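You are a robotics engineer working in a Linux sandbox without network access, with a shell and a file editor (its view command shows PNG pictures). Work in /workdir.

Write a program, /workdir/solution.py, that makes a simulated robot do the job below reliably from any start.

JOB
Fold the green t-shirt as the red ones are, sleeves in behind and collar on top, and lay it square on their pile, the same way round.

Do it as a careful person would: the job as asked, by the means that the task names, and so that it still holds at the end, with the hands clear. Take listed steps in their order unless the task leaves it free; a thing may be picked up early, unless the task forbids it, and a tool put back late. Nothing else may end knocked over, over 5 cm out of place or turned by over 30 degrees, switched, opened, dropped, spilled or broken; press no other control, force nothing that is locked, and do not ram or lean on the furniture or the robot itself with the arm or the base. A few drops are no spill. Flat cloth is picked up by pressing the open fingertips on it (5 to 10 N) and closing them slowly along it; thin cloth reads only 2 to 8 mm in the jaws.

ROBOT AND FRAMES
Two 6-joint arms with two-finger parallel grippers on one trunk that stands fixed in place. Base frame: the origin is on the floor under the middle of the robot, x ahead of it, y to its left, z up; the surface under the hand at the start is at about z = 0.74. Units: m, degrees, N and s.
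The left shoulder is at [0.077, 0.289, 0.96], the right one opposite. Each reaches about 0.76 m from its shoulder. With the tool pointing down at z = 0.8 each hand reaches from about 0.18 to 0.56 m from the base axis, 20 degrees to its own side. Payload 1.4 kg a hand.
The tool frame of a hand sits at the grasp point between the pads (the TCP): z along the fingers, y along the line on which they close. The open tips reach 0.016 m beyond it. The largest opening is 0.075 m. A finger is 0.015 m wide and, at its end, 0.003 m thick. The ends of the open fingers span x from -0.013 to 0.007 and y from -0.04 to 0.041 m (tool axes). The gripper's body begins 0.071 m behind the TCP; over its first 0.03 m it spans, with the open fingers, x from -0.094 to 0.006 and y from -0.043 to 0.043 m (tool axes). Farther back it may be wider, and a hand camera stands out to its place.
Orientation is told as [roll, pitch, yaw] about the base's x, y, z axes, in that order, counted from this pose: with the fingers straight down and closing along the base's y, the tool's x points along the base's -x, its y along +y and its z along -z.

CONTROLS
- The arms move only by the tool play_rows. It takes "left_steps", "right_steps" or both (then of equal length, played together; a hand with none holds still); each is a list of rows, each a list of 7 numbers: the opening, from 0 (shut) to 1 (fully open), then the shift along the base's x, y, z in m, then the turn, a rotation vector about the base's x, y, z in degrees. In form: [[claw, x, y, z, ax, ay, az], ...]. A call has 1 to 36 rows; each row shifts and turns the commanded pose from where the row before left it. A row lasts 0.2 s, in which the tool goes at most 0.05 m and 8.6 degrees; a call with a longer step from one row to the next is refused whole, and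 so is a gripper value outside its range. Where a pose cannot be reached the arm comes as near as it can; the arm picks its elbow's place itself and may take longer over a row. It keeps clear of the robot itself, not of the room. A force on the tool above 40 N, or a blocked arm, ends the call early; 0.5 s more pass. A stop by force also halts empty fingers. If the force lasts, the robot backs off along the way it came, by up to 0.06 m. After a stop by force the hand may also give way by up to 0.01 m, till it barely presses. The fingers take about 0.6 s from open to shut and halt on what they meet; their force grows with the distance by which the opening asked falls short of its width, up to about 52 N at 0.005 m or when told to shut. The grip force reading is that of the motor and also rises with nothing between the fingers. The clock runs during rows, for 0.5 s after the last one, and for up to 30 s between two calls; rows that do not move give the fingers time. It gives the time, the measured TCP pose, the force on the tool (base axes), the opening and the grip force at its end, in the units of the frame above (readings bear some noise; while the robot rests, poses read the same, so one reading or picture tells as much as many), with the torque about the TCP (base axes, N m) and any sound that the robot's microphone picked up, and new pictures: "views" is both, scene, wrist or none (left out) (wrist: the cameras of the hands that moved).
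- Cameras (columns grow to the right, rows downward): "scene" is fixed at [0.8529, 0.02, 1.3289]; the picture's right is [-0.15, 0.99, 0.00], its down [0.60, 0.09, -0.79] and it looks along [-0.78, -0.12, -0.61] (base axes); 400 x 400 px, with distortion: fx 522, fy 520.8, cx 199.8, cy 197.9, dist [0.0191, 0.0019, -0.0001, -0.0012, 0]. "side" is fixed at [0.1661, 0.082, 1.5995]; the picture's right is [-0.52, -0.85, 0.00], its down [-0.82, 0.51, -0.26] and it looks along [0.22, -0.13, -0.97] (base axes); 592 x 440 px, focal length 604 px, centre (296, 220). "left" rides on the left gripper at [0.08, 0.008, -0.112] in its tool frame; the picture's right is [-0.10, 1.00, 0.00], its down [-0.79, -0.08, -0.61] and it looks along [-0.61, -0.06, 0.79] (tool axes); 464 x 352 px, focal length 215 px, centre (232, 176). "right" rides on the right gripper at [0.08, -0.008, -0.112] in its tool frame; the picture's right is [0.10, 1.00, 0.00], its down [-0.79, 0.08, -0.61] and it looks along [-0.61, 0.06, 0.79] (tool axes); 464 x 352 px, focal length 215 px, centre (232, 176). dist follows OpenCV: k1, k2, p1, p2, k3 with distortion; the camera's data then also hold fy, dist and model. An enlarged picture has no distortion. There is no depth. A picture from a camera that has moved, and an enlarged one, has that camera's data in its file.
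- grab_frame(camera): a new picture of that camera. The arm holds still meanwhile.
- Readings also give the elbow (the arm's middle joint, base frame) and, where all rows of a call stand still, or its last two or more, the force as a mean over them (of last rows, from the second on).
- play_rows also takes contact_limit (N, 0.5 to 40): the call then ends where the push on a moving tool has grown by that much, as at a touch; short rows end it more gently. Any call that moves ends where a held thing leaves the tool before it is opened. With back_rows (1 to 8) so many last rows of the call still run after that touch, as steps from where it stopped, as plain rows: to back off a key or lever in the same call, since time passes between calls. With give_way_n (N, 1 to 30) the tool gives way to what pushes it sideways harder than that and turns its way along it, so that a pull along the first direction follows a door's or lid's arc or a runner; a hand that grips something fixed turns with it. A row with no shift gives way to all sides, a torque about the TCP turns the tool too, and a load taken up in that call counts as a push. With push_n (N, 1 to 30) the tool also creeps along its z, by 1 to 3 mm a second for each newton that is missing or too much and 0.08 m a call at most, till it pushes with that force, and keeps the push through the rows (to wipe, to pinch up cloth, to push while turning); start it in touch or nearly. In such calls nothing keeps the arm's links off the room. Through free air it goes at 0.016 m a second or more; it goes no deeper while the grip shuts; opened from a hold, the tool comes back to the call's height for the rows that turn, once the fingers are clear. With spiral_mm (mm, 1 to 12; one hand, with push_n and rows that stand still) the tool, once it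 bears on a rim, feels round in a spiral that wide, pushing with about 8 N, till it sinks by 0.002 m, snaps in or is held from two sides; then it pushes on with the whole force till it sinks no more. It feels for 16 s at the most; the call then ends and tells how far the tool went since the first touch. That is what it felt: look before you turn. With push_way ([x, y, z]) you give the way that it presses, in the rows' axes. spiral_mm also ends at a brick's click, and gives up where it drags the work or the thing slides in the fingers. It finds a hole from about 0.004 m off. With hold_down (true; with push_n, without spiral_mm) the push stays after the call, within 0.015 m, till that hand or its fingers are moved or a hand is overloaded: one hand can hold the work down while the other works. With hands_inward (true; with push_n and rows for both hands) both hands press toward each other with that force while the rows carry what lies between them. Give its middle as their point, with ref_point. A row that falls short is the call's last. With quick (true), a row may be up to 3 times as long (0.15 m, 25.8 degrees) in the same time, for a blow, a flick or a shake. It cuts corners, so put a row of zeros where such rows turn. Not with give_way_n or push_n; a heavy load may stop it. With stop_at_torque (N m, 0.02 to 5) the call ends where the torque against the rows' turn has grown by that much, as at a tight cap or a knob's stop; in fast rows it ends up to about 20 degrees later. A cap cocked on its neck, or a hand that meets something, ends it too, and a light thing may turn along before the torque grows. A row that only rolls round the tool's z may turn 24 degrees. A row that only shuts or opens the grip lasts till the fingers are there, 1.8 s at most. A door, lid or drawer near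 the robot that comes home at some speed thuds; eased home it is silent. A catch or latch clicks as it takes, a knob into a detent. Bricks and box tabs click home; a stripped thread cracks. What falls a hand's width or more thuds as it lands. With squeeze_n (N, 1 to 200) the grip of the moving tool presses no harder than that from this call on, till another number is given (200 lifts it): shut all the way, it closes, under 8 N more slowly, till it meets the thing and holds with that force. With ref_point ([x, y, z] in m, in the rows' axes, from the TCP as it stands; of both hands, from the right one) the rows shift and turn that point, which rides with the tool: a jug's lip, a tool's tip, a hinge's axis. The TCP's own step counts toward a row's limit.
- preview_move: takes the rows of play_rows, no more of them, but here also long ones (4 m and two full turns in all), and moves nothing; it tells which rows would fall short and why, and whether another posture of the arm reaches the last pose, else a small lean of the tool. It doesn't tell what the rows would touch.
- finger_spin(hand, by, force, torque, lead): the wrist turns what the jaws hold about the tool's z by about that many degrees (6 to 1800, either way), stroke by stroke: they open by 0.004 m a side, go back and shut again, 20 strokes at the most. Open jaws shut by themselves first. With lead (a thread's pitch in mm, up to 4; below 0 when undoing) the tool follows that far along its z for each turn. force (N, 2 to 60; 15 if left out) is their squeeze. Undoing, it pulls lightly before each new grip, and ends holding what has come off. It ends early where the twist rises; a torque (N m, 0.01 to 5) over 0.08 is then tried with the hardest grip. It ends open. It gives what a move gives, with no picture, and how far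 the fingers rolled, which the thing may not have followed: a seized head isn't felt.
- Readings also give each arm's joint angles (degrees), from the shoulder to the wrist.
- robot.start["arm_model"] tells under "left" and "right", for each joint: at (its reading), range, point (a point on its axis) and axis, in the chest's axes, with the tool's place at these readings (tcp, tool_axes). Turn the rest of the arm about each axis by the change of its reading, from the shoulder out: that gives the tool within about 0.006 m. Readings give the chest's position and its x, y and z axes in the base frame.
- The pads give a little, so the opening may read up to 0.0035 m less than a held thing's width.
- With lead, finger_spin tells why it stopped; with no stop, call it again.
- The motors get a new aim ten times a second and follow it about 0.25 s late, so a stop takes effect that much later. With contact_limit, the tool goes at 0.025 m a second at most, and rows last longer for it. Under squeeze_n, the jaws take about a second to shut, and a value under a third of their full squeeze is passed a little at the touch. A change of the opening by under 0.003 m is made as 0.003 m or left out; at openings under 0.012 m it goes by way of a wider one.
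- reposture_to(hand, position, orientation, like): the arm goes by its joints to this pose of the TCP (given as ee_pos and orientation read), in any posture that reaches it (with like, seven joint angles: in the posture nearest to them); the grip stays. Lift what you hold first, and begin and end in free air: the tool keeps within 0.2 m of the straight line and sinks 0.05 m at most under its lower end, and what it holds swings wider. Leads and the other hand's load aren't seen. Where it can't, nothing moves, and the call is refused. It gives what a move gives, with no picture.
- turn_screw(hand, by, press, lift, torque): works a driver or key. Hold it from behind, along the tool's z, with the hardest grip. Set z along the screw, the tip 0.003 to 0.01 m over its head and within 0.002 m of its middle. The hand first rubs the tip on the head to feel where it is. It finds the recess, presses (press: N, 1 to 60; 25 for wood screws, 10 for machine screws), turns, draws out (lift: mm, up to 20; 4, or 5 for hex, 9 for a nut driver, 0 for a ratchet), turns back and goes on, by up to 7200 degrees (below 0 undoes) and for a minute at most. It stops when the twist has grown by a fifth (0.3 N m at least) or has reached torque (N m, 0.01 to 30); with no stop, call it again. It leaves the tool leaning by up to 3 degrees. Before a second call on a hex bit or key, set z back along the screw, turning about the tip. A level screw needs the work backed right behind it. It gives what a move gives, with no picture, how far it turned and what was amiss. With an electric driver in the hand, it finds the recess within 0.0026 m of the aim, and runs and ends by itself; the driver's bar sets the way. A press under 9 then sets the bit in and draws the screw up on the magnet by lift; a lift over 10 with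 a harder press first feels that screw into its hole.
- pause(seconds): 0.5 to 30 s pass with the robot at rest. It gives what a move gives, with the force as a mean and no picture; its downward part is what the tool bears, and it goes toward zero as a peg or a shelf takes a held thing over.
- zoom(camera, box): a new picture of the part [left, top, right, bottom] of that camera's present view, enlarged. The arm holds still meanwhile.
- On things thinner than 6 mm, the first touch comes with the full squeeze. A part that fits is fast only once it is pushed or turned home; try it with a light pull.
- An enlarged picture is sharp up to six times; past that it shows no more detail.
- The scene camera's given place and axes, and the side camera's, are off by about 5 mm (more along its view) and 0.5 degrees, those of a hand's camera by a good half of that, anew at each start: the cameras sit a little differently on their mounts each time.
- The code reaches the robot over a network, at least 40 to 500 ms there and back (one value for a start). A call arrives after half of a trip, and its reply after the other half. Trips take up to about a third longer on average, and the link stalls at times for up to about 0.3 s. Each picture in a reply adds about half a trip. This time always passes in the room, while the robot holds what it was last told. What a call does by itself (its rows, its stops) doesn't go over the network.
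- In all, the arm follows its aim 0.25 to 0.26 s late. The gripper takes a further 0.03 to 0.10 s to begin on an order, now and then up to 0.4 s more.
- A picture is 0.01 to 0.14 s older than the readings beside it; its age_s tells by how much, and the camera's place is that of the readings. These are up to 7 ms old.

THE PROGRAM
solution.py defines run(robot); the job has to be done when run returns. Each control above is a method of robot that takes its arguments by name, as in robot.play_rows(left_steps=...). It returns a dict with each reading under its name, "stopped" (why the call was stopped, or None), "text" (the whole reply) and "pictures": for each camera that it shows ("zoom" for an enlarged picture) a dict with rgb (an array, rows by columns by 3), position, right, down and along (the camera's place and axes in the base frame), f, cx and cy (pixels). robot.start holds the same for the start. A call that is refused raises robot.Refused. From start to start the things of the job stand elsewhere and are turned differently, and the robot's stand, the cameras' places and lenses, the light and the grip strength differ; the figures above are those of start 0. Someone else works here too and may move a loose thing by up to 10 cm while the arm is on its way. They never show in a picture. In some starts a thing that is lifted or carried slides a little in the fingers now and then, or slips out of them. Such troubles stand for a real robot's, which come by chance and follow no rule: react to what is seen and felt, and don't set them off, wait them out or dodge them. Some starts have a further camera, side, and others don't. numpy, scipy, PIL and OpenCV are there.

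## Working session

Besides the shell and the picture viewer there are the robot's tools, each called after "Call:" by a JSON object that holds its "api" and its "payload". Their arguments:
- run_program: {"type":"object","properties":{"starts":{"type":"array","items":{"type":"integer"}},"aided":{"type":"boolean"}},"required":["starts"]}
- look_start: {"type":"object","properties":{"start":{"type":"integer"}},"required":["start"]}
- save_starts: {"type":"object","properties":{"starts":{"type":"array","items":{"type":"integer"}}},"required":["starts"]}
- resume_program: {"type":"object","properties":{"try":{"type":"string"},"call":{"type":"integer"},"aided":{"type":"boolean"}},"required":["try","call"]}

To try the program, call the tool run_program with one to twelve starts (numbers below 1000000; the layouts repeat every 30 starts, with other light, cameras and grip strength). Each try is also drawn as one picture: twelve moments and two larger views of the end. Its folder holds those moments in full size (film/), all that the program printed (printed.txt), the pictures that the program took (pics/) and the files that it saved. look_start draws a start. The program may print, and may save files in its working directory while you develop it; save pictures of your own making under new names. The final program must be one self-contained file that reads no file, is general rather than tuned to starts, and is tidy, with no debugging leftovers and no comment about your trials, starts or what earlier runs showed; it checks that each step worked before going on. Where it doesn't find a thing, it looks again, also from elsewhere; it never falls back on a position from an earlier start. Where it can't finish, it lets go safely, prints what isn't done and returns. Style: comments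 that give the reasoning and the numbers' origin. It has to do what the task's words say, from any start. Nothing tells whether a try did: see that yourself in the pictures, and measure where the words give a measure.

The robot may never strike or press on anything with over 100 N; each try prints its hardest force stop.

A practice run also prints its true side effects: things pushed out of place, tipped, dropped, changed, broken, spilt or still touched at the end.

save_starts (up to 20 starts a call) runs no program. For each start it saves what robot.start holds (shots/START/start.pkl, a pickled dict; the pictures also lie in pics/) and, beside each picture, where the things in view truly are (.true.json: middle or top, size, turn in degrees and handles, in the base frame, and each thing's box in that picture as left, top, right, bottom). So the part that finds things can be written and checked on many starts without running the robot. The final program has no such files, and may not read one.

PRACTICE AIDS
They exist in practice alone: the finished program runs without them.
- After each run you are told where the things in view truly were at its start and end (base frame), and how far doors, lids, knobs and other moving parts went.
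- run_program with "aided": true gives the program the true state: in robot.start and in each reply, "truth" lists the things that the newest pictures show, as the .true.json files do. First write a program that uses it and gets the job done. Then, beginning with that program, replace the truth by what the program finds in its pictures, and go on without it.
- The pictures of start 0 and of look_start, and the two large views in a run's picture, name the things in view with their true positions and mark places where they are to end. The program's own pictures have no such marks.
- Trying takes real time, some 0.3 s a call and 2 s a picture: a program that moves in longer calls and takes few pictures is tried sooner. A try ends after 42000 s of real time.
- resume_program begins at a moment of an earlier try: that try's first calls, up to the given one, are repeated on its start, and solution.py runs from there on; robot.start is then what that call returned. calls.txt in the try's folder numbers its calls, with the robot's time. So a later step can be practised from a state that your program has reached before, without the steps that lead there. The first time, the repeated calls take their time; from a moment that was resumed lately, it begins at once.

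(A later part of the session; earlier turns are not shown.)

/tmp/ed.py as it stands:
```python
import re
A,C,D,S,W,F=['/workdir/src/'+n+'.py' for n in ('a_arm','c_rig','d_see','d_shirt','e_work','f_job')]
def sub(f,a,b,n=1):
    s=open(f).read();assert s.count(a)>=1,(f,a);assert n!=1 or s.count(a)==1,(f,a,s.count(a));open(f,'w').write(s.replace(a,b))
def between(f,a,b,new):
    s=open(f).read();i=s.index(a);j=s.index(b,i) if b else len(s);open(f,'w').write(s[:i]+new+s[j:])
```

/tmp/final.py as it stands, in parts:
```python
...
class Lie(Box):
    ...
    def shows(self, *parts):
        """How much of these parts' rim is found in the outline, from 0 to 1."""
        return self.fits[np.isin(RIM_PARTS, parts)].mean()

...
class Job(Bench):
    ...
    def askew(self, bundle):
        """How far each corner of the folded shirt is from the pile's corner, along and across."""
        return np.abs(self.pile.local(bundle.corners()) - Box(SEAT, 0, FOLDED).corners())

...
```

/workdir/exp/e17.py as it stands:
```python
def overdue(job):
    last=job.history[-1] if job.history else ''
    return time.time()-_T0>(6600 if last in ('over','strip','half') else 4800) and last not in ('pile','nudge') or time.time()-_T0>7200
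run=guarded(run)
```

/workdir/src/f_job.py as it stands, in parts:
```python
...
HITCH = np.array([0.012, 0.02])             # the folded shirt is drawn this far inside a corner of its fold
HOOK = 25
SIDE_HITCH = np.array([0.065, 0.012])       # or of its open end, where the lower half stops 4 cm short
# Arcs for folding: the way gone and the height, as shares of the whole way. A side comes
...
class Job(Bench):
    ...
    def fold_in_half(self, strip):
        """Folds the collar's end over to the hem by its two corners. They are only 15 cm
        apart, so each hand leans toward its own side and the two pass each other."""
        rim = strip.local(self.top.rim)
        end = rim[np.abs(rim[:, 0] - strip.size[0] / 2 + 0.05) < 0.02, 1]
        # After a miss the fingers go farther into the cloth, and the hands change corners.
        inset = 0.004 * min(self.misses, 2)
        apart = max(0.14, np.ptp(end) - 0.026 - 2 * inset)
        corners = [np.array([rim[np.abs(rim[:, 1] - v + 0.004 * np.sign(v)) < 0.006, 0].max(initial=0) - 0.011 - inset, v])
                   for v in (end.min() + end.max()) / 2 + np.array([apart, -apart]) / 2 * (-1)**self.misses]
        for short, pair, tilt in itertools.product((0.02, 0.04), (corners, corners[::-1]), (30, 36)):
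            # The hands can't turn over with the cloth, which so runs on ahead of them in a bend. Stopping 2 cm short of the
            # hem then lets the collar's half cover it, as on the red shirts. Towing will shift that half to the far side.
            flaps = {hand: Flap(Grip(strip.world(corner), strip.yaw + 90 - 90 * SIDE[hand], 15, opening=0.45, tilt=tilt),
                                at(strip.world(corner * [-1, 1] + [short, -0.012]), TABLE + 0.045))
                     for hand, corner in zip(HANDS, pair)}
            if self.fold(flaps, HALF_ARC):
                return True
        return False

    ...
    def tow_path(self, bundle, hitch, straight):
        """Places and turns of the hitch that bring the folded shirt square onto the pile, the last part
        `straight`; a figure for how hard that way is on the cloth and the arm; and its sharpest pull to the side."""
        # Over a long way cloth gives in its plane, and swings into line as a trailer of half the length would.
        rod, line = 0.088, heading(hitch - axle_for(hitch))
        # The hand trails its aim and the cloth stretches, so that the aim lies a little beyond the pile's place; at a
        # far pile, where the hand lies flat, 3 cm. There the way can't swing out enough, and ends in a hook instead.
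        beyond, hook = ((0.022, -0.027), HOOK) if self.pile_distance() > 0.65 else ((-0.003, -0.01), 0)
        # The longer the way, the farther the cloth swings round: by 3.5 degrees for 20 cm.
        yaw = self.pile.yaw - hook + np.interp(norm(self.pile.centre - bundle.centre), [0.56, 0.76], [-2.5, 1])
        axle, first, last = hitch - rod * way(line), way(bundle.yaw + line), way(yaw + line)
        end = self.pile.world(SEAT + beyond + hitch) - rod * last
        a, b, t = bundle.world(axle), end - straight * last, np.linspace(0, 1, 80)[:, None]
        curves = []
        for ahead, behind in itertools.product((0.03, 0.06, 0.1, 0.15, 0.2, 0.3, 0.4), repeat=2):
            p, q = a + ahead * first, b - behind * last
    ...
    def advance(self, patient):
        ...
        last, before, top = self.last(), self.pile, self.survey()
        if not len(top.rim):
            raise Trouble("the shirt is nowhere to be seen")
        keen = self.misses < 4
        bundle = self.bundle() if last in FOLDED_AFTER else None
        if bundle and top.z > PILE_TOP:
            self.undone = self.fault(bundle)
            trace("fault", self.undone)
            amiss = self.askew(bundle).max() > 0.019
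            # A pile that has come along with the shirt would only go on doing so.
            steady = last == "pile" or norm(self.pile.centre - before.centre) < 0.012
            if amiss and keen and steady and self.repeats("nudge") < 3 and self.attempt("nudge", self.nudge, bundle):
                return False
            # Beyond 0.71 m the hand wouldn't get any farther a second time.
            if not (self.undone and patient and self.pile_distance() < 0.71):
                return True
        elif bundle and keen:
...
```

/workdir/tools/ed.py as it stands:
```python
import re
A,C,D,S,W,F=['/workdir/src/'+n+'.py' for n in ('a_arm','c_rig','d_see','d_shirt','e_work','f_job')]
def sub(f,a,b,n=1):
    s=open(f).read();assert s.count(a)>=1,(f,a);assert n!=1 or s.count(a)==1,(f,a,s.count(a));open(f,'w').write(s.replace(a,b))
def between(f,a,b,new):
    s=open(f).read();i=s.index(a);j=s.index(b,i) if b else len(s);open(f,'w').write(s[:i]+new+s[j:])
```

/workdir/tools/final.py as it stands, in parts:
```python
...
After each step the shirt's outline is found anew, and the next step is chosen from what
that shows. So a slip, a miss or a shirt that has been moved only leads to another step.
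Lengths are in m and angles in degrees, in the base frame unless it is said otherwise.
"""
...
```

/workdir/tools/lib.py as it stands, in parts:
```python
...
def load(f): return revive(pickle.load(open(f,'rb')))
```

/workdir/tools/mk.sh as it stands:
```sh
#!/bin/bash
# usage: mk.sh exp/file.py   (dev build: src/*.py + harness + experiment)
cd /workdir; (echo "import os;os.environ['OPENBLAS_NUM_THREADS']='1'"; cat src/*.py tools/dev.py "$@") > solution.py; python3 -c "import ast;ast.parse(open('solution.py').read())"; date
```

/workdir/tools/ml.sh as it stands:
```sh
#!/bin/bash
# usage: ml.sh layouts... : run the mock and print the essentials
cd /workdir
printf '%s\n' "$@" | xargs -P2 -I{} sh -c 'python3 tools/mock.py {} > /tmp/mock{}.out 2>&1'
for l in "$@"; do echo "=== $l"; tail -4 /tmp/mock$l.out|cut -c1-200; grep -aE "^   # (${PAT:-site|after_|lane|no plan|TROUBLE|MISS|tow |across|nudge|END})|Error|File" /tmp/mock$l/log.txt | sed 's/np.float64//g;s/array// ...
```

```bash
cd /workdir; python3 tools/land.py 029 030 032 2>&1 | cut -c1-220; cat old/src_029/f_job.py | sed -n 20p; ls exp; grep -n OVER exp/*.py
```

```text
029  180 L0  v0 strip 0.412 0.179 half 0.185 | u -0.009 v +0.002 yaw  +5.7 size 0.204 0.189 fold -0.002 collar -0.027 askew 0.035 out 0.008 chest -0.050 +0.002 | neck 0.084 +0.008 hem 0.077 +0.012
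029  181 L1  v1 strip 0.418 0.184 half 0.180 | u -0.003 v -0.006 yaw  -4.4 size 0.210 0.193 fold +0.001 collar -0.019 askew 0.024 out 0.004 chest -0.031 +0.000 | neck 0.094 -0.015 hem 0.069 -0.035
029  182 L2  v2 strip 0.418 0.175 half 0.196 | u +0.003 v -0.020 yaw  -7.1 size 0.205 0.184 fold +0.009 collar -0.015 askew 0.033 out 0.004 chest -0.029 -0.016 | neck 0.093 -0.026 hem 0.084 -0.054
029  183 L3  v0 strip 0.421 0.181 half 0.190 | u -0.004 v -0.007 yaw  -1.4 size 0.220 0.183 fold -0.006 collar -0.014 askew 0.015 out 0.005 chest -0.033 -0.019 | neck 0.093 -0.022 hem 0.065 -0.020
029  187 L7  v1 strip 0.423 0.174 half 0.190 | u -0.008 v -0.018 yaw  -7.0 size 0.203 0.180 fold -0.001 collar -0.027 askew 0.037 out 0.005 chest -0.040 -0.011 | neck 0.078 -0.031 hem 0.074 -0.045
029  188 L8  v2 strip 0.425 0.188 half 0.192 | u -0.005 v +0.002 yaw  +0.4 size 0.207 0.196 fold +0.000 collar -0.022 askew 0.020 out 0.003 chest -0.039 -0.016 | neck 0.085 +0.007 hem 0.090 -0.004
029  250 L10 v1 strip 0.417 0.169 half 0.181 | u +0.000 v -0.010 yaw  -7.8 size 0.215 0.200 fold +0.001 collar -0.013 askew 0.026 out 0.003 chest -0.029 -0.007 | neck 0.098 -0.012 hem 0.052 -0.048
029  192 L12 v0 strip 0.424 0.176 half 0.184 | u -0.003 v +0.003 yaw  -0.1 size 0.218 0.183 fold -0.004 collar -0.014 askew 0.013 out 0.005 chest -0.031 -0.011 | neck 0.090 -0.008 hem 0.053 -0.011
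029  196 L16 v1 strip 0.418 0.184 half 0.184 | u -0.014 v +0.006 yaw  +7.6 size 0.211 0.201 fold -0.011 collar -0.029 askew 0.041 out 0.005 chest -0.036 -0.007 | neck 0.075 +0.021 hem 0.064 +0.013
029  202 L22 v1 strip 0.417 0.186 half 0.186 | u -0.004 v +0.002 yaw  +0.5 size 0.211 0.193 fold -0.001 collar -0.019 askew 0.018 out 0.005 chest -0.038 +0.000 | neck 0.094 +0.009 hem 0.077 -0.018
029  209 L29 v2 strip 0.422 0.183 half 0.188 | u -0.010 v -0.007 yaw  +1.8 size 0.208 0.188 fold -0.005 collar -0.026 askew 0.027 out 0.002 chest -0.031 -0.011 | neck 0.091 -0.016 hem 0.082 -0.021
029  209 L29 v2 strip 0.421 0.178 half 0.189 | u -0.012 v -0.010 yaw  -0.2 size 0.211 0.185 fold -0.009 collar -0.027 askew 0.026 out 0.003 chest -0.027 -0.013 | neck 0.087 -0.008 hem 0.065 -0.031
030  242 L2  v2 strip 0.421 0.183 half 0.187 | u +0.006 v -0.006 yaw  +1.7 size 0.220 0.192 fold +0.005 collar -0.004 askew 0.008 out 0.005 chest -0.028 -0.012 | neck 0.096 -0.012 hem 0.071 -0.029
030  212 L2  v2 strip 0.422 0.175 half 0.181 | u +0.010 v -0.018 yaw  -2.4 size 0.225 0.191 fold +0.006 collar +0.002 askew 0.021 out 0.005 chest -0.022 +0.003 | neck 0.111 -0.008 hem 0.055 -0.052
030  184 L4  v1 strip 0.411 0.182 half 0.184 | u +0.009 v +0.006 yaw  +7.4 size 0.227 0.187 fold +0.004 collar +0.002 askew 0.026 out 0.004 chest -0.029 -0.017 | neck 0.107 +0.024 hem 0.064 +0.014
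030  186 L6  v0 strip 0.417 0.181 half 0.168 | u +0.006 v +0.004 yaw  +3.7 size 0.226 0.189 fold +0.002 collar -0.001 askew 0.015 out 0.003 chest -0.031 -0.008 | neck 0.104 +0.013 hem 0.058 -0.003
030  191 L11 v2 strip 0.421 0.183 half 0.183 | u +0.001 v -0.001 yaw  +2.2 size 0.221 0.194 fold -0.001 collar -0.009 askew 0.013 out 0.004 chest -0.027 -0.014 | neck 0.100 -0.001 hem 0.060 +0.003
030  193 L13 v1 strip 0.414 0.177 half 0.218 | u -0.005 v +0.002 yaw  +1.9 size 0.223 0.181 fold -0.008 collar -0.014 askew 0.017 out 0.007 chest -0.030 -0.010 | neck 0.093 +0.001 hem 0.052 -0.010
030  194 L14 v2 strip 0.420 0.184 half 0.182 | u -0.002 v -0.007 yaw  +2.6 size 0.220 0.196 fold -0.004 collar -0.012 askew 0.017 out 0.004 chest -0.034 -0.011 | neck 0.097 -0.003 hem 0.068 +0.001
030  226 L16 v1 strip 0.418 0.182 half 0.180 | u -0.008 v +0.016 yaw +10.2 size 0.230 0.193 fold -0.014 collar -0.013 askew 0.040 out 0.004 chest -0.034 -0.007 | neck 0.094 +0.035 hem 0.042 +0.029
030  197 L17 v2 strip 0.418 0.179 half 0.179 | u +0.003 v +0.002 yaw  +4.7 size 0.220 0.181 fold +0.002 collar -0.007 askew 0.018 out 0.003 chest -0.035 -0.010 | neck 0.096 +0.009 hem 0.069 -0.004
030  199 L19 v1 strip 0.418 0.179 half 0.215 | u -0.004 v +0.000 yaw  +0.6 size 0.224 0.192 fold -0.008 collar -0.012 askew 0.014 out 0.003 chest -0.031 +0.005 | neck 0.093 +0.002 hem 0.045 -0.025
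030  203 L23 v2 strip 0.406 0.179 half 0.177 | u +0.010 v -0.006 yaw  +1.0 size 0.216 0.189 fold +0.010 collar -0.003 askew 0.012 out 0.003 chest -0.028 -0.012 | neck 0.110 +0.009 hem 0.079 -0.012
030  207 L27 v0 strip 0.408 0.182 half 0.184 | u -0.003 v -0.002 yaw  +3.1 size 0.206 0.193 fold +0.003 collar -0.021 askew 0.026 out 0.008 chest -0.037 -0.009 | neck 0.071 -0.004 hem 0.073 -0.016
032  272 L2  v2 strip 0.426 0.171 half 0.191 | u +0.003 v -0.012 yaw  -1.2 size 0.207 0.183 fold +0.008 collar -0.014 askew 0.016 out 0.005 chest -0.042 -0.022 | neck 0.091 -0.005 hem 0.091 -0.017
032  376 L16 v1 strip 0.412 0.182 half 0.188 | u +0.021 v -0.003 yaw  +7.2 size 0.219 0.198 fold +0.020 collar +0.010 askew 0.033 out 0.005 chest -0.040 -0.003 | neck 0.106 +0.040 hem 0.099 +0.015
032  286 L16 v1 strip 0.414 0.182 half 0.180 | u +0.013 v -0.010 yaw  +3.7 size 0.214 0.185 fold +0.014 collar -0.001 askew 0.020 out 0.006 chest -0.036 -0.015 | neck 0.103 -0.005 hem 0.083 -0.010
032  406 L16 v1 strip 0.412 0.178 half 0.181 | u +0.018 v -0.011 yaw  +3.9 size 0.222 0.191 fold +0.015 collar +0.009 askew 0.022 out 0.003 chest -0.031 -0.016 | neck 0.109 -0.025 hem 0.085 -0.016
032  436 L16 v1 strip 0.413 0.185 half 0.181 | u +0.009 v -0.004 yaw  +8.4 size 0.215 0.191 fold +0.010 collar -0.004 askew 0.025 out 0.009 chest -0.038 -0.015 | neck 0.099 -0.000 hem 0.086 -0.020
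032  346 L16 v1 strip 0.410 0.181 half 0.179 | u +0.017 v -0.013 yaw  +0.1 size 0.215 0.195 fold +0.018 collar +0.004 askew 0.018 out 0.005 chest -0.035 -0.021 | neck 0.112 -0.005 hem 0.091 +0.011
032  256 L16 v1 strip 0.408 0.179 half 0.175 | u +0.012 v -0.000 yaw +13.8 size 0.211 0.180 fold +0.015 collar -0.003 askew 0.039 out 0.008 chest -0.031 -0.016 | neck 0.097 +0.028 hem 0.049 +0.018
032  256 L16 v1 strip 0.413 0.179 half 0.199 | u +0.016 v -0.022 yaw  +4.7 size 0.205 0.187 fold +0.022 collar -0.002 askew 0.030 out 0.006 chest -0.040 -0.015 | neck 0.092 +0.009 hem 0.090 +0.010
032  267 L27 v0 strip 0.418 0.185 half 0.193 | u -0.010 v -0.007 yaw  -0.0 size 0.207 0.190 fold -0.005 collar -0.027 askew 0.027 out 0.007 chest -0.039 -0.011 | neck 0.079 -0.007 hem 0.083 -0.022
OVER = [0.04]  # DEV
e1.py
e10.py
e11.py
e12.py
e13.py
e14.py
e15.py
e16.py
e17.py
e18.py
e19.py
e2.py
e3.py
e4.py
e5.py
e6.py
e7.py
e8.py
e9.py
e9t.py
exp/e18.py:6:    OVER[1]=-1 if variant(robot) in (212,207,184,191,194,203) else 1
exp/e18.py:7:    log('   # OVER',OVER)
exp/e6.py:78:                gp=min(gap({h:s.above(z) for h,s in sp.items()}) for z in (0,HOVER))
```

```bash
cd /workdir; python3 - <<'E'
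exec(open('/workdir/tools/ed.py').read())
sub(F,"HOOK = 25\n","")
sub(F,"""far pile, where the hand lies flat, 3 cm. There the way can't swing out enough, and ends in a hook instead.
        beyond, hook = ((0.022, -0.027), HOOK) if""","""far pile, where the hand lies flat, 2 cm. There the way can't swing out enough, and ends in a hook of 15 degrees.
        beyond, hook = ((0.013, -0.02), 15) if""")
sub(F,"itertools.product((0.02, 0.04), (corners","itertools.product((0.01, 0.025, 0.04), (corners")
sub(F,"Stopping 2 cm short of the","Stopping 1 cm short of the")
sub(F,"amiss = self.askew(bundle).max() > 0.019","amiss = self.askew(bundle).max() > 0.021")
sub('/workdir/tools/final.py',"""that shows. So a slip, a miss or a shirt that has been moved only leads to another step.
""","""that shows. So a slip, a miss or a shirt that has been moved only leads to another step,
and a corner that lies too far for one hand is first drawn nearer by the other.
""")
E
tools/mk.sh exp/e17.py; time H=20 tools/ml.sh 0 25; ls shots | tr '\n' ' '
```

```text
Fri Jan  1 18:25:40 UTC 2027
=== 0
Not done: the green shirt isn't of the pile's size.
time 204.19999999999993 calls 226 cpu 8.497396378

 site spread [0.27 0.03] 0.0 0.0 |
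 site hem [0.28 0.1 ] 0.0 0.0 |
 site side [0.27 0.03] 0.0 0.0 |
 site over [0.27 0.03] 0.0 0.0 |
 after_start 2 0.0326 | lane [0.27 0.03] 0.0 {'left': 0.39, 'right': 0.39} |
 after_spread 2 0.099 | lane [0.28 0.1 ] 0.0 {'left': 0.48, 'right': 0.47} |
 after_hem 2 0.1393 | lane [0.27 0.03] 0.0 {'left': 0.48, 'right': 0.48} |
 after_side 2 0.1404 | lane [0.27 0.03] 0.0 {'left': 0.39, 'right': 0.39} |
 after_over 2 0.1069 |
 after_strip 2 0.0753 |
 after_half 2 0.0376 | tow [14, 14, 14, 15, 17, 19] 14 40 0.61 |
 after_pile 1 0.0332 | nudge [ 0.037 -0.069] [-0.    -0.029] expect [ 0.003 -0.005] 1.9 |
 after_nudge 1 0.0327 | nudge [ 0.036 -0.069] [ 0.004 -0.012] expect [ 0.002 -0.005] 1.0 | END isn't of the pile's size |

=== 25
Not done: the green shirt isn't of the pile's size.
time 215.79999999999993 calls 240 cpu 9.576718945

 site spread [0.392 0.25 ] -10.0 0.006 |
 site hem [0.299 0.26 ] -6.0 0.0 |
 site side [0.326 0.31 ] -20.0 0.0 |
 site over [0.337 0.23 ] 4.0 0.0 |
 after_start 2 0.033 | lane [0.392 0.25 ] -10.0 {'left': 0.38, 'right': 0.39} |
 after_spread 4 0.0993 | lane [0.299 0.26 ] -6.0 {'left': 0.47, 'right': 0.41} |
 after_hem 2 0.1403 | lane [0.326 0.31 ] -20.0 {'left': 0.44, 'right': 0.48} |
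 after_side 2 0.1401 | lane [0.337 0.23 ] 4.0 {'left': 0.39, 'right': 0.37} |
 after_over 2 0.1077 | no plan {'left': ([0.538, 0.434]), 'right': ([0.647, 0.14 ])} | no plan {'left': ([0.538, 0.434]), 'right': ([0.645, 0.133])} |
 after_strip 2 0.0875 |
 after_strip 2 0.0758 | no plan {'left': ([0.525, 0.054]), 'right': ([0.369, 0.034])} | no plan {'left': ([0.525, 0.054]), 'right': ([0.369, 0.034])} | no plan {'left': ([0.369, 0.034]), 'right': ([0.525, 0.054])} | no plan {'left': ([0.369, 0.034]), 'right': ([0.525, 0.054])} |
 after_half 2 0.0372 | tow [139, 131, 123, 116, 109, 100] 100 39 0.75 | tow [139, 131, 123, 116, 109, 100] 109 42 0.75 | tow [139, 131, 123, 116, 109, 100] 116 44 0.75 | tow [139, 131, 123, 116, 109, 100] 123 46 0.75 | tow [139, 131, 123, 116, 109, 100] 131 49 0.75 | tow [139, 131, 123, 116, 109, 100] 139 51 0.75 | no plan [0.49
 after_across 2 0.0409 | tow [158, 150, 142, 134, 126, 115] 115 50 0.75 | tow [158, 150, 142, 134, 126, 115] 126 54 0.75 | tow [158, 150, 142, 134, 126, 115] 134 57 0.75 | tow [158, 150, 142, 134, 126, 115] 142 59 0.75 |
 after_pile 1 0.0321 | END isn't of the pile's size |

0 1 10 11 12 13 14 15 16 17 18 19 2 20 21 22 23 24 25 26 27 28 29 3 30 31 32 33 4 5 6 7 8 9 
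real	0m9.917s
user	0m17.914s
sys	0m0.414s
```

```bash
cd /workdir; ls tools; sed -n 1,200p tools/mock.py
```

```text
ba0.py
ba1.py
ba2.py
cends.py
cseq.py
dev.py
ed.py
ends.py
final.py
first.py
fitbody.py
fitbody2.py
geo.py
land.py
last.py
lens.py
lib.py
mk.sh
ml.sh
mock.py
mockf.py
off.py
pinches.py
replay.py
rows.py
seq.py
shear.py
sheet.py
summ.py
tcal.py
tcal2.py
tkin.py
tlie.py
tops.py
vis.py
why.py
# kinematic stand-in for the robot: catches crashes, refused rows and unreachable poses. usage: mock.py room_id
import sys,os,shutil
src=open('/workdir/solution.py').read()
D='/tmp/mock'+sys.argv[1];os.makedirs(D,exist_ok=True);shutil.rmtree(D);os.makedirs(D);os.chdir(D)
exec(compile(src,'/workdir/solution.py','exec'))
Calibration.SAG=0;Calibration.fit=lambda s,v:([s.place(x) for x in v],1000)[1]
LAY={'0':((0.41,-0.431),0,(0.44,0.03)),'2':((0.51,-0.73),0,(0.47,-0.3)),'9':((0.36,-0.48),0,(0.33,-0.03)),'27':((0.46,-0.73),0,(0.48,-0.35)),
 '10':((0.126,-0.595),-45,(0.39,-0.32)),'16':((0.725,-0.08),45,(0.45,0.225)),'25':((0.80,-0.15),45,(0.54,0.12)),'20':((0.731,0.41),90,(0.32,0.36))}
class Mock:
    class Refused(Exception): pass
    def __init__(s,lay):
        c,yaw,heap=LAY[lay];s.pile=Box(c,yaw,(0.229,0.189));s.table=Box(s.pile.world([0.185,0.35]),yaw,(0.8,1.12))
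        s.g=Grid((0.5,0),1.2,0.003);s.shape=np.array([[.1,0],[.05,.09],[-.04,.11],[-.12,.02],[-.08,-.07],[.04,-.12]])+heap
        s.cmd={h:forward(h,np.array([30,15,85,78,90,30.])) for h in HANDS};s.w={h:0.075 for h in HANDS};s.t=0;s.span=0.5;s.hold={h:0 for h in HANDS};s.paint();s.start=s.reply(HANDS)
    def paint(s):
        im=np.zeros(s.g.shape+(3,),np.uint8)+np.uint8([120,118,115]);im[s.g.fill(s.table.corners())>0]=(200,160,105)
        im[s.g.fill(s.pile.corners())>0]=(150,55,55);im[s.g.fill(Box(s.pile.world([-.04,0]),s.pile.yaw,(.09,.03)).corners())>0]=(220,220,215)
        im[s.g.fill(s.shape)>0]=(60,92,60)
        if getattr(s,'print_',None) is not None: im[s.g.fill(s.print_)>0]=(220,220,215)
        s.im=im
    def actual(s,h):
        p,R=s.cmd[h];low=(p+R@TIP)[2]-0.01*math.hypot(R[0,2],R[1,2])
        if all(s.hold.values()):
            d=s.cmd[OTHER[h]][0]-p;over=norm(d)-s.span
            if over>0 and inverse(h,p+unit(d)*over/2,R) is not None: p=p+unit(d)*over/2
        return p+[0,0,max(0,TABLE-low)],R
    def pic(s,h):
        p,R=s.actual(h);k=SIDE[h]
        along=unit(R@[-0.61,-0.06*k,0.79]);right=unit(R@[-0.1*k,1,0]);right=unit(right-along*(right@along));down=np.cross(along,right)
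        C=p+R@[0.08,0.008*k,-0.112];K=np.array([[215,0,231.5],[0,215,175.5],[0,0,1]]);x,y=s.g.corner-C[:2]
        A=np.array([[0,-s.g.step,x],[-s.g.step,0,y],[0,0,TABLE-C[2]]])
        rgb=cv2.warpPerspective(s.im,K@np.array([right,down,along])@A,(464,352))
        return dict(rgb=rgb,position=C,right=right,down=down,along=along,f=215,cx=232,cy=176)
    def reply(s,cams=()):
        r=dict(time=s.t,stopped=None,text='',pictures={h:s.pic(h) for h in cams})
        for h in HANDS:
            p,R=s.actual(h);q=inverse(h,p,R)
            r[h+'_ee_pos']=p;r[h+'_joint angles']=np.insert(q,2,0);r[h+'_gripper_width']=s.w[h];r[h+'_ft_force']=[0,0,0]
        return r
    def grab_frame(s,camera): return dict(pictures=s.reply([camera])['pictures'])
    def reposture_to(s,hand,position,orientation,like):
        s.cmd[hand]=(np.array(position),Rotation.from_euler('xyz',orientation,degrees=True).as_matrix()@DOWN);s.t+=2;return s.reply()
    def preview_move(s,**kw): return dict(text='fine')
    def pause(s,seconds): s.t+=seconds;return s.reply()
    def play_rows(s,views='none',quick=False,**kw):
        st={h:np.array(kw[h+'_steps']) for h in HANDS if h+'_steps' in kw};n={len(v) for v in st.values()};assert len(n)==1;n=n.pop();assert 1<=n<=36
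        for i in range(n):
            for h,v in st.items():
                r=v[i];m=3 if quick else 1;assert 0<=r[0]<=1 and norm(r[1:4])<=0.05*m and norm(r[4:])<=8.6*m,r
                p,R=s.cmd[h];s.cmd[h]=(p+r[1:4],Rotation.from_rotvec(r[4:],degrees=True).as_matrix()@R)
                q=inverse(h,*s.cmd[h])
                if q is None or (q<LOW-.01).any() or (q>HIGH+.01).any(): print('!! out of range',h,i,q,s.cmd[h][0]);s.cmd[h]=(p,R)
                if r[0]>0.05: s.w[h]=r[0]*0.075;s.hold[h]=0
                elif s.w[h]>0.004: s.hold[h]=s.cmd[h][0][2]<0.84;s.w[h]=0.003*s.hold[h];s.span=max(0.3,norm(s.cmd['left'][0]-s.cmd['right'][0])+0.05)
                c,rad=body(h,inverse(h,*s.actual(h)))
                if (c[3:,2]-rad[3:]).min()<TABLE-0.005: print('!! low',h,(c[:,2]-rad).round(3))
            g=gap({h:inverse(h,*s.actual(h)) for h in HANDS})
            if g<0.01: (a,ra),(b,rb)=(body(h,inverse(h,*s.actual(h))) for h in HANDS);G=norm(a[:,None]-b)-ra[:,None]-rb;print('!! arms near',round(g,3),_N[0],i,np.unravel_index(G.argmin(),G.shape))
        s.t+=n*0.2+0.6
        return s.reply(list(st) if views!='none' else ())
M=Mock(sys.argv[1])
variant=lambda r:int(os.environ.get('V',0))
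_tr=trace
def trace(tag,*a,**d):
    _tr(tag,*a)
    if tag=='pinched': mock_hook(M,a,d);M.paint()
RNG=np.random.default_rng(int(os.environ.get('S',0)));N=float(os.environ.get('N',0))
def mock_hook(M,a,d):
    import inspect
    fr={f.function:f.frame for f in inspect.stack()};J=fr['pinch'].f_locals['self'];M.print_=None
    def up(b): M.shape=b.world(FLAT);M.print_=Box(b.world(PRINT),0,(.05,.05)).corners()
    def bund(b): M.shape=b.corners();M.print_=Box(b.world([-.04,-.012]),0,(.06,.06)).corners()
    def site(n,uv,yaw): s=J.sites[n];return Box(s.world(uv)+N*RNG.normal(0,.01,2),s.yaw+yaw+N*RNG.normal(0,2),(0,0))
    if 'fetch' in fr: M.shape=M.shape+fr['drag'].f_locals['pull']
    elif 'trail' in fr:
        L=fr['trail'].f_locals;t=Box(L['end'],heading(L['end']-L['high']),(0,0));k=.38 if L['hand']=='right' else .47
        M.shape=t.world(np.array([[0,0],[-.15,.04],[-k+.12,.06],[-k,-0.055],[-k+.1,-.12],[-.1,-.05]]))
    elif 'spread' in fr or 'lay_by_sleeves' in fr: b=site('spread',[.275,-.06],176);M.shape=b.world(np.c_[FLAT[:,0].clip(None,.3),FLAT[:,1]])
    elif 'lay_by_side' in fr: up(site('side',[.175,0.2],-87))
    elif 'lay_by_hem' in fr: up(site('hem',[-.012,0],3))
    elif 'turn_over' in fr: M.b=b=site('over',[.08,.205],-88);M.shape=b.world(np.c_[FLAT[:,0],FLAT[:,1].clip(-0.088)])
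    elif 'fold_far_side' in fr:
        M.shape=M.b.world(np.c_[FLAT[:,0],FLAT[:,1].clip(-0.088,0.095)])
        if len(a[0])==1: M.shape=M.b.world([(0,-.088),(0,.152),(.05,.15),(.3,.1),(.4,.095),(.428,.048),(.428,-.048),(.4,-.088)])
    elif 'fold_hem_corner' in fr: M.shape=M.b.world(np.c_[FLAT[:,0],FLAT[:,1].clip(-0.088,0.095)])
    elif 'fold_in_half' in fr: bund(Box(M.b.world([0.105,0]),M.b.yaw+180,(0.21,0.185)))
    elif 'hand_across' in fr: L=fr['hand_across'].f_locals;bund(trailed(L['bundle'],L['hitch'],L['pull']))
    elif 'onto_pile' in fr: bund(Box(M.pile.world([0,0.015]),M.pile.yaw+7,(.22,.18)))
    elif 'nudge' in fr: bund(Box(M.pile.world([0,0.002]),M.pile.yaw+1,(.22,.18)))
def overdue(job): return len(job.history)>11 or job.history.count('nudge') and len(job.history)>job.history.index('nudge')+1 or job.history[-1:]==['pile'] and _N[0]>700
_plan=Bench.plan
def _why(J,grips,stations):
    r=_plan(J,grips,stations)
    if r or not os.environ.get('WHY'): return r
    out='   # why ';ok={}
    for h,g in grips.items():
        sp=J.spots(h,g);out+=f'{h} {g.xy} depth {J.table.depth(g.xy):.3f} spots {len(sp)} '
        if sp:
            rt=J.route(sp[0],stations[h]);out+=''.join('X' if q is None else '.' for q in rt)+' '
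            ok[h]=[(s,[s.above(HOVER),s.above(0),*J.route(s,stations[h])]) for s in sp[:14] if all(q is not None for q in J.route(s,stations[h]))]
    if len(ok)==len(grips) and all(ok.values()):
        if len(ok)==1: o=OTHER[next(iter(ok))];ok[o]=[(ok[OTHER[o]][0][0],[J.idle()[o]]*30)]
        gs=[([gap({'left':a,'right':b}) for a,b in zip(ra,rb)],sa.yaw,sb.yaw,sa.tilt,sb.tilt) for (sa,ra),(sb,rb) in itertools.product(ok['left'],ok['right'])]
        best=max(gs,key=lambda g:min(g[0]));out+=f'gaps {np.array(best[0])} {np.array(best[1:]).round()}'
    log(out)
Bench.plan=_why
try: run(M)
finally:
    if len(sys.argv)>2: print(open('log.txt').read())
    print('time',M.t,'calls',_N[0],'cpu',time.process_time())
```

```bash
cd /workdir; ls shots/20 shots/20/pics 2>/dev/null; python3 - <<'E'
import cv2,numpy as np,glob
rows=[]
for s in (10,16,20,25):
    ims=[]
    for c in ('scene','side'):
        f=glob.glob(f'/workdir/shots/{s}/pics/*{c}.png')
        im=cv2.imread(f[0]) if f else np.zeros((400,400,3),np.uint8)
        im=cv2.resize(im,(int(im.shape[1]*360/im.shape[0]),360));im=cv2.copyMakeBorder(im,0,0,0,max(0,490-im.shape[1]),0)[:,:490]
        cv2.putText(im,f'{s} {c}',(5,20),0,.7,(0,255,255),2);ims.append(im)
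    rows.append(np.hstack(ims))
cv2.imwrite('v/a.png',np.vstack([np.hstack(rows[:2]),np.hstack(rows[2:])]))
E
for s in 10 16 20 25; do python3 -c "
import json,glob
f=glob.glob('/workdir/shots/$s/pics/*scene*.true.json')[0]
d=json.load(open(f));print($s,json.dumps(d)[:900])"; done
```

```text
shots/20:
pics
start.pkl

shots/20/pics:
000_left.json
000_left.png
000_left.true.json
000_right.json
000_right.png
000_right.true.json
000_scene.json
000_scene.png
000_scene.true.json
000_side.json
000_side.png
000_side.true.json
10 {"time_s": 0.0, "things": [{"name": "green t-shirt", "centre": [0.399, -0.321, 0.767], "corners": [[0.358, -0.21, 0.742], [0.293, -0.405, 0.758], [0.417, -0.422, 0.746], [0.525, -0.261, 0.742]], "top_z": 0.816, "own_corners": [[0.48, -0.29, 0.742], [0.44, -0.301, 0.742], [0.364, -0.383, 0.741], [0.447, -0.256, 0.751]], "lies_open": 0.24, "neck": [0.488, -0.292, 0.743], "box": [12, 262, 177, 403]}, {"name": "folded red t-shirt", "centre": [0.126, -0.595, 0.771], "size": [0.189, 0.229, 0.021], "yaw": -134.0, "tilt": 0, "foot_top_z": [0.761, 0.782], "box": [-5, 151, 36, 206]}, {"name": "folded red t-shirt", "centre": [0.136, -0.599, 0.75], "size": [0.189, 0.229, 0.021], "yaw": -136.0, "tilt": 0, "foot_top_z": [0.738, 0.762], "box": [-5, 186, 38, 219]}]}
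16 {"time_s": 0.0, "things": [{"name": "green t-shirt", "centre": [0.461, 0.22, 0.767], "corners": [[0.384, 0.13, 0.742], [0.587, 0.169, 0.758], [0.541, 0.284, 0.746], [0.347, 0.301, 0.742]], "top_z": 0.816, "own_corners": [[0.394, 0.276, 0.742], [0.424, 0.246, 0.742], [0.533, 0.22, 0.741], [0.382, 0.23, 0.751]], "lies_open": 0.24, "neck": [0.393, 0.284, 0.743], "box": [107, 282, 265, 403]}]}
20 {"time_s": 0.0, "things": [{"name": "green t-shirt", "centre": [0.328, 0.356, 0.767], "corners": [[0.311, 0.238, 0.742], [0.461, 0.379, 0.758], [0.361, 0.452, 0.746], [0.188, 0.362, 0.742]], "top_z": 0.816, "own_corners": [[0.241, 0.367, 0.742], [0.282, 0.357, 0.742], [0.388, 0.393, 0.741], [0.255, 0.321, 0.751]], "lies_open": 0.24, "neck": [0.235, 0.372, 0.743], "box": [57, 232, 158, 339]}]}
25 {"time_s": 0.0, "things": [{"name": "green t-shirt", "centre": [0.554, 0.125, 0.767], "corners": [[0.48, 0.032, 0.742], [0.681, 0.078, 0.758], [0.631, 0.192, 0.746], [0.437, 0.202, 0.742]], "top_z": 0.816, "own_corners": [[0.485, 0.178, 0.742], [0.516, 0.15, 0.742], [0.625, 0.127, 0.741], [0.474, 0.132, 0.751]], "lies_open": 0.24, "neck": [0.483, 0.186, 0.743], "box": [204, 279, 365, 403]}]}
```

View /workdir/v/a.png

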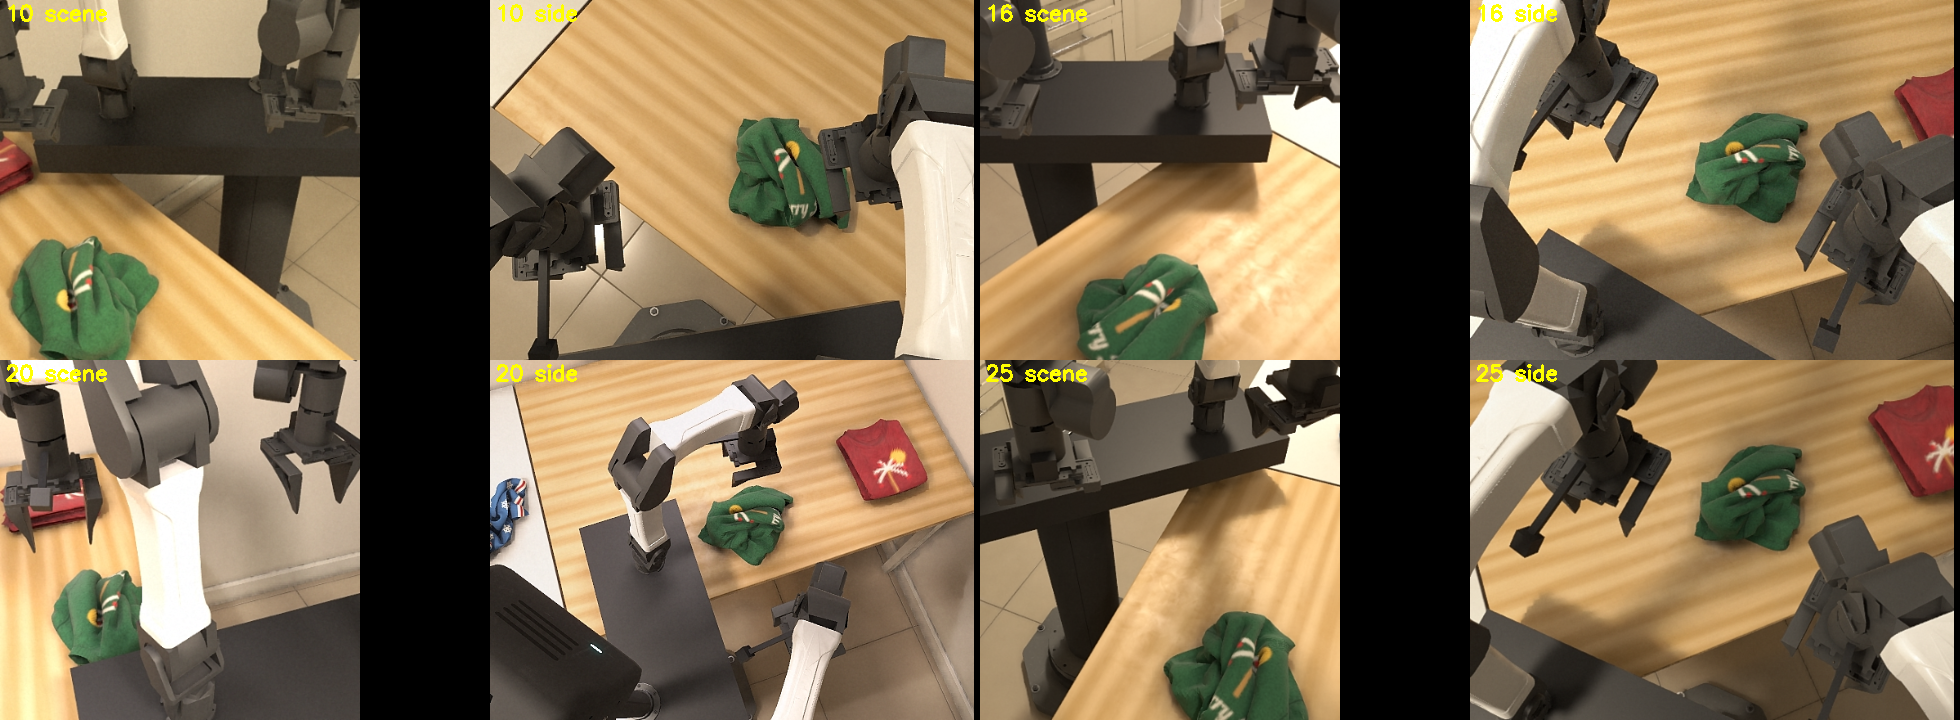

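```bash
cd /workdir; python3 tools/final.py /tmp/final.py; for l in 0 27 25 20; do echo "== $l"; python3 tools/mockf.py $l 2>&1 | tail -4; done; cp /tmp/final.py solution.py; rm -rf old/src_033; cp -r src old/src_033; cp solution.py old/final_033.py; md5sum solution.py; diff old/final_031.py solution.py | head -220; df -h /workdir | tail -1
```

```text
never used: {'_': 416}
2042 lines; longest [(132, 956), (132, 741), (131, 1371), (131, 1360), (131, 1301), (131, 588), (130, 2002), (130, 1448), (130, 819), (130, 530), (129, 1683), (129, 1083)]
== 0
spread hem side over strip half pile nudge nudge nudge spread hem side over strip half pile nudge spread hem side over strip half pile nudge nudge nudge spread hem side over strip half pile nudge Not done: the green shirt isn't of the pile's size.
time 700.8000000000005 calls 0 cpu 23.249229119
== 27
spread hem side over strip half pile nudge nudge nudge spread hem side over strip half pile nudge nudge nudge spread hem side over strip half pile nudge nudge nudge Not done: the green shirt isn't of the pile's size.
time 612.6000000000007 calls 0 cpu 21.311659275
== 25
spread hem side over strip strip half across pile Not done: the green shirt isn't of the pile's size.
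time 215.79999999999993 calls 0 cpu 10.034066995
== 20
Not done: the green shirt isn't folded and on the pile. In the end, too little of the table is within both arms' reach.
time 131.20000000000007 calls 0 cpu 11.973600095
f3be7052067b746b12c9971fa542cb06  solution.py
18c18,19
< that shows. So a slip, a miss or a shirt that has been moved only leads to another step.
---
> that shows. So a slip, a miss or a shirt that has been moved only leads to another step,
> and a corner that lies too far for one hand is first drawn nearer by the other.
1318c1319
<                       [(["left"], [(0.27, 0.08)], 0.62), (["right"], [(0.23, -0.18)], 0.62)]),
---
>                       [(["left"], [(0.27, 0.08)], 0.62), (["right"], [(0.23, -0.18)], 0.62)], firm=10),
1408a1410,1411
>         self.unplanned = []     # the grips for which no way has been found since the last look
>         self.fetches = 0        # how often the shirt has been drawn nearer since the last step
1470a1474
>         self.unplanned += [grips] * (name != "over")
1472a1477,1500
>     def drag(self, hand, grip, pull, turn=0):
>         """Draws the cloth a little way over the table, if that hand can."""
>         stations = {hand: [(at(grip.xy + gone * pull, TABLE + z), gone * turn, UPRIGHT)
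>                            for gone, z in ((0, 0.015), (0.2, 0.025), (0.8, 0.025), (1, 0.014))]}
>         spots = self.plan({hand: grip}, stations)
>         if spots:
>             self.pinch(spots)
>             self.carry(spots, stations, 0.12)
>             self.let_go(spots, stations, 0.015 * unit(pull))
>         return bool(spots)
> 
>     def fetch(self, grips):
>         """Where one of two grips is too far for its hand, the other hand draws it to 0.6 m from that shoulder."""
>         far = [hand for hand, grip in grips.items() if norm(grip.xy - SHOULDER[hand][:2]) > 0.635]
>         if len(far) != 1:
>             return False
>         grip = grips[far[0]]
>         # Cloth can't be pushed, so the pull has to lead away from the shirt's middle.
>         outward = unit(grip.xy - self.top.grid.xy[self.top.shirt].mean(0))
>         pulls = [SHOULDER[far[0]][:2] + 0.6 * way(yaw) - grip.xy for yaw in range(-90, 91, 2)]
>         pulls = [pull for pull in pulls if norm(pull) < min(0.17, pull @ outward / 0.3)
>                  and min(self.table.depth(grip.xy + pull), -self.pile.depth(grip.xy + pull)) > 0.05]
>         return bool(pulls) and self.drag(OTHER[far[0]], grip, min(pulls, key=norm))
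> 
1498a1527,1529
>         # What hangs lowest comes down near the high point, and has to stay within the left hand's reach.
>         out = far - SHOULDER["left"][:2]
>         far, *ends = np.array([far, *ends]) - unit(out) * max(0, norm(out) - 0.56)
1561c1592
<     def lay_by_side(self, lie):
---
>     def lay_by_side(self, lie, guessing=False):
1563c1594,1595
<         The sleeve's tip may leave a pleat across the chest, and is far to reach; its root is the other choice."""
---
>         The sleeve's tip may leave a pleat across the chest, and is far to reach; its root is the other choice.
>         When `guessing`, a sharp tip beyond a plain hem and side counts as the sleeve, even if that is rolled up."""
1575,1576c1607,1613
<             shown = upper.shows("sleeve" + sign) + upper.shows("shoulder" + sign, "neck" + sign)
<             if shown > 0.45 and 0.21 < norm(hem - tip) < 0.42:
---
>             if self.last() == "side" and lie.merit > 0.8 and not face_up:
>                 continue
>             if guessing:
>                 known = min(lie.shows("hem" + sign), lie.shows("side" + sign)) > 0.6 and self.top.inward(tip)[1] < 0.25
>             else:
>                 known = upper.shows("sleeve" + sign) + upper.shows("shoulder" + sign, "neck" + sign) > 0.45
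>             if known and 0.21 < norm(hem - tip) < 0.42:
1716,1717c1753,1754
<         for short, pair, tilt in itertools.product((0.02, 0.04), (corners, corners[::-1]), (30, 36)):
<             # The hands can't turn over with the cloth, which so runs on ahead of them in a bend. Stopping 2 cm short of the
---
>         for short, pair, tilt in itertools.product((0.01, 0.025, 0.04), (corners, corners[::-1]), (30, 36)):
>             # The hands can't turn over with the cloth, which so runs on ahead of them in a bend. Stopping 1 cm short of the
1762a1800,1802
>     def pile_distance(self):
>         return norm(self.pile.centre - SHOULDER["right"][:2])
> 
1768,1770c1808,1810
<         # The hand trails its aim and the cloth stretches, so that the aim lies a little beyond the pile's place. A far pile
<         # is reached through a tight bend, which leaves the shirt short of its turn and its middle 3 cm behind.
<         beyond = (0.022, -0.027) if norm(self.pile.centre - SHOULDER["right"][:2]) > 0.65 else (-0.003, -0.01)
---
>         # The hand trails its aim and the cloth stretches, so that the aim lies a little beyond the pile's place; at a
>         # far pile, where the hand lies flat, 2 cm. There the way can't swing out enough, and ends in a hook of 15 degrees.
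>         beyond, hook = ((0.013, -0.02), 15) if self.pile_distance() > 0.65 else ((-0.003, -0.01), 0)
1772c1812
<         yaw = self.pile.yaw + np.interp(norm(self.pile.centre - bundle.centre), [0.56, 0.76], [-2.5, 1])
---
>         yaw = self.pile.yaw - hook + np.interp(norm(self.pile.centre - bundle.centre), [0.56, 0.76], [-2.5, 1])
1815c1855
<                 np.interp(norm(places - SHOULDER["right"][:2]), [0.63, 0.72], [TABLE, TABLE + 0.07])])
---
>                 np.interp(norm(places - SHOULDER["right"][:2]), [0.63, 0.72, 0.75], TABLE + np.array([0, 0.07, 0.105]))])
1835,1842c1875
<             turn = wrap(trailed(bundle, hitch, pull).yaw - bundle.yaw)
<             stations = {"left": [(at(grip.xy + gone * pull, TABLE + z), gone * turn, UPRIGHT)
<                                  for gone, z in ((0, 0.015), (0.2, 0.025), (0.8, 0.025), (1, 0.014))]}
<             spots = self.plan({"left": grip}, stations)
<             if spots:
<                 self.pinch(spots)
<                 self.carry(spots, stations, 0.12)
<                 self.let_go(spots, stations, 0.015 * unit(pull))
---
>             if self.drag("left", grip, pull, wrap(trailed(bundle, hitch, pull).yaw - bundle.yaw)):
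1916c1949
<                 self.misses = 0
---
>                 self.misses = self.fetches = 0
1947c1980
<             amiss = self.askew(bundle).max() > 0.019
---
>             amiss = self.askew(bundle).max() > 0.021
1952c1985,1986
<             if not (self.undone and patient):
---
>             # Beyond 0.71 m the hand wouldn't get any farther a second time.
>             if not (self.undone and patient and self.pile_distance() < 0.71):
1975,1976c2009,2017
<         if not (keen and lie.merit > 0.35 and top.area > 0.05 and any(self.attempt(name, step, lie) for name, step in steps)):
<             self.attempt("spread", self.spread, self.tips(lie))
---
>         steps += [("side", lambda lie: self.lay_by_side(lie, guessing=True))] * (last in ("spread", "sleeves"))
>         self.unplanned = []
>         if keen and lie.merit > 0.35 and top.area > 0.05:
>             if any(self.attempt(name, step, lie) for name, step in steps):
>                 return False
>             self.fetches += 1
>             if self.fetches < 3 and any(map(self.fetch, self.unplanned)):
>                 return False
>         self.attempt("spread", self.spread, self.tips(lie))
/dev/vda        252G   12G   70G  15% /
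```

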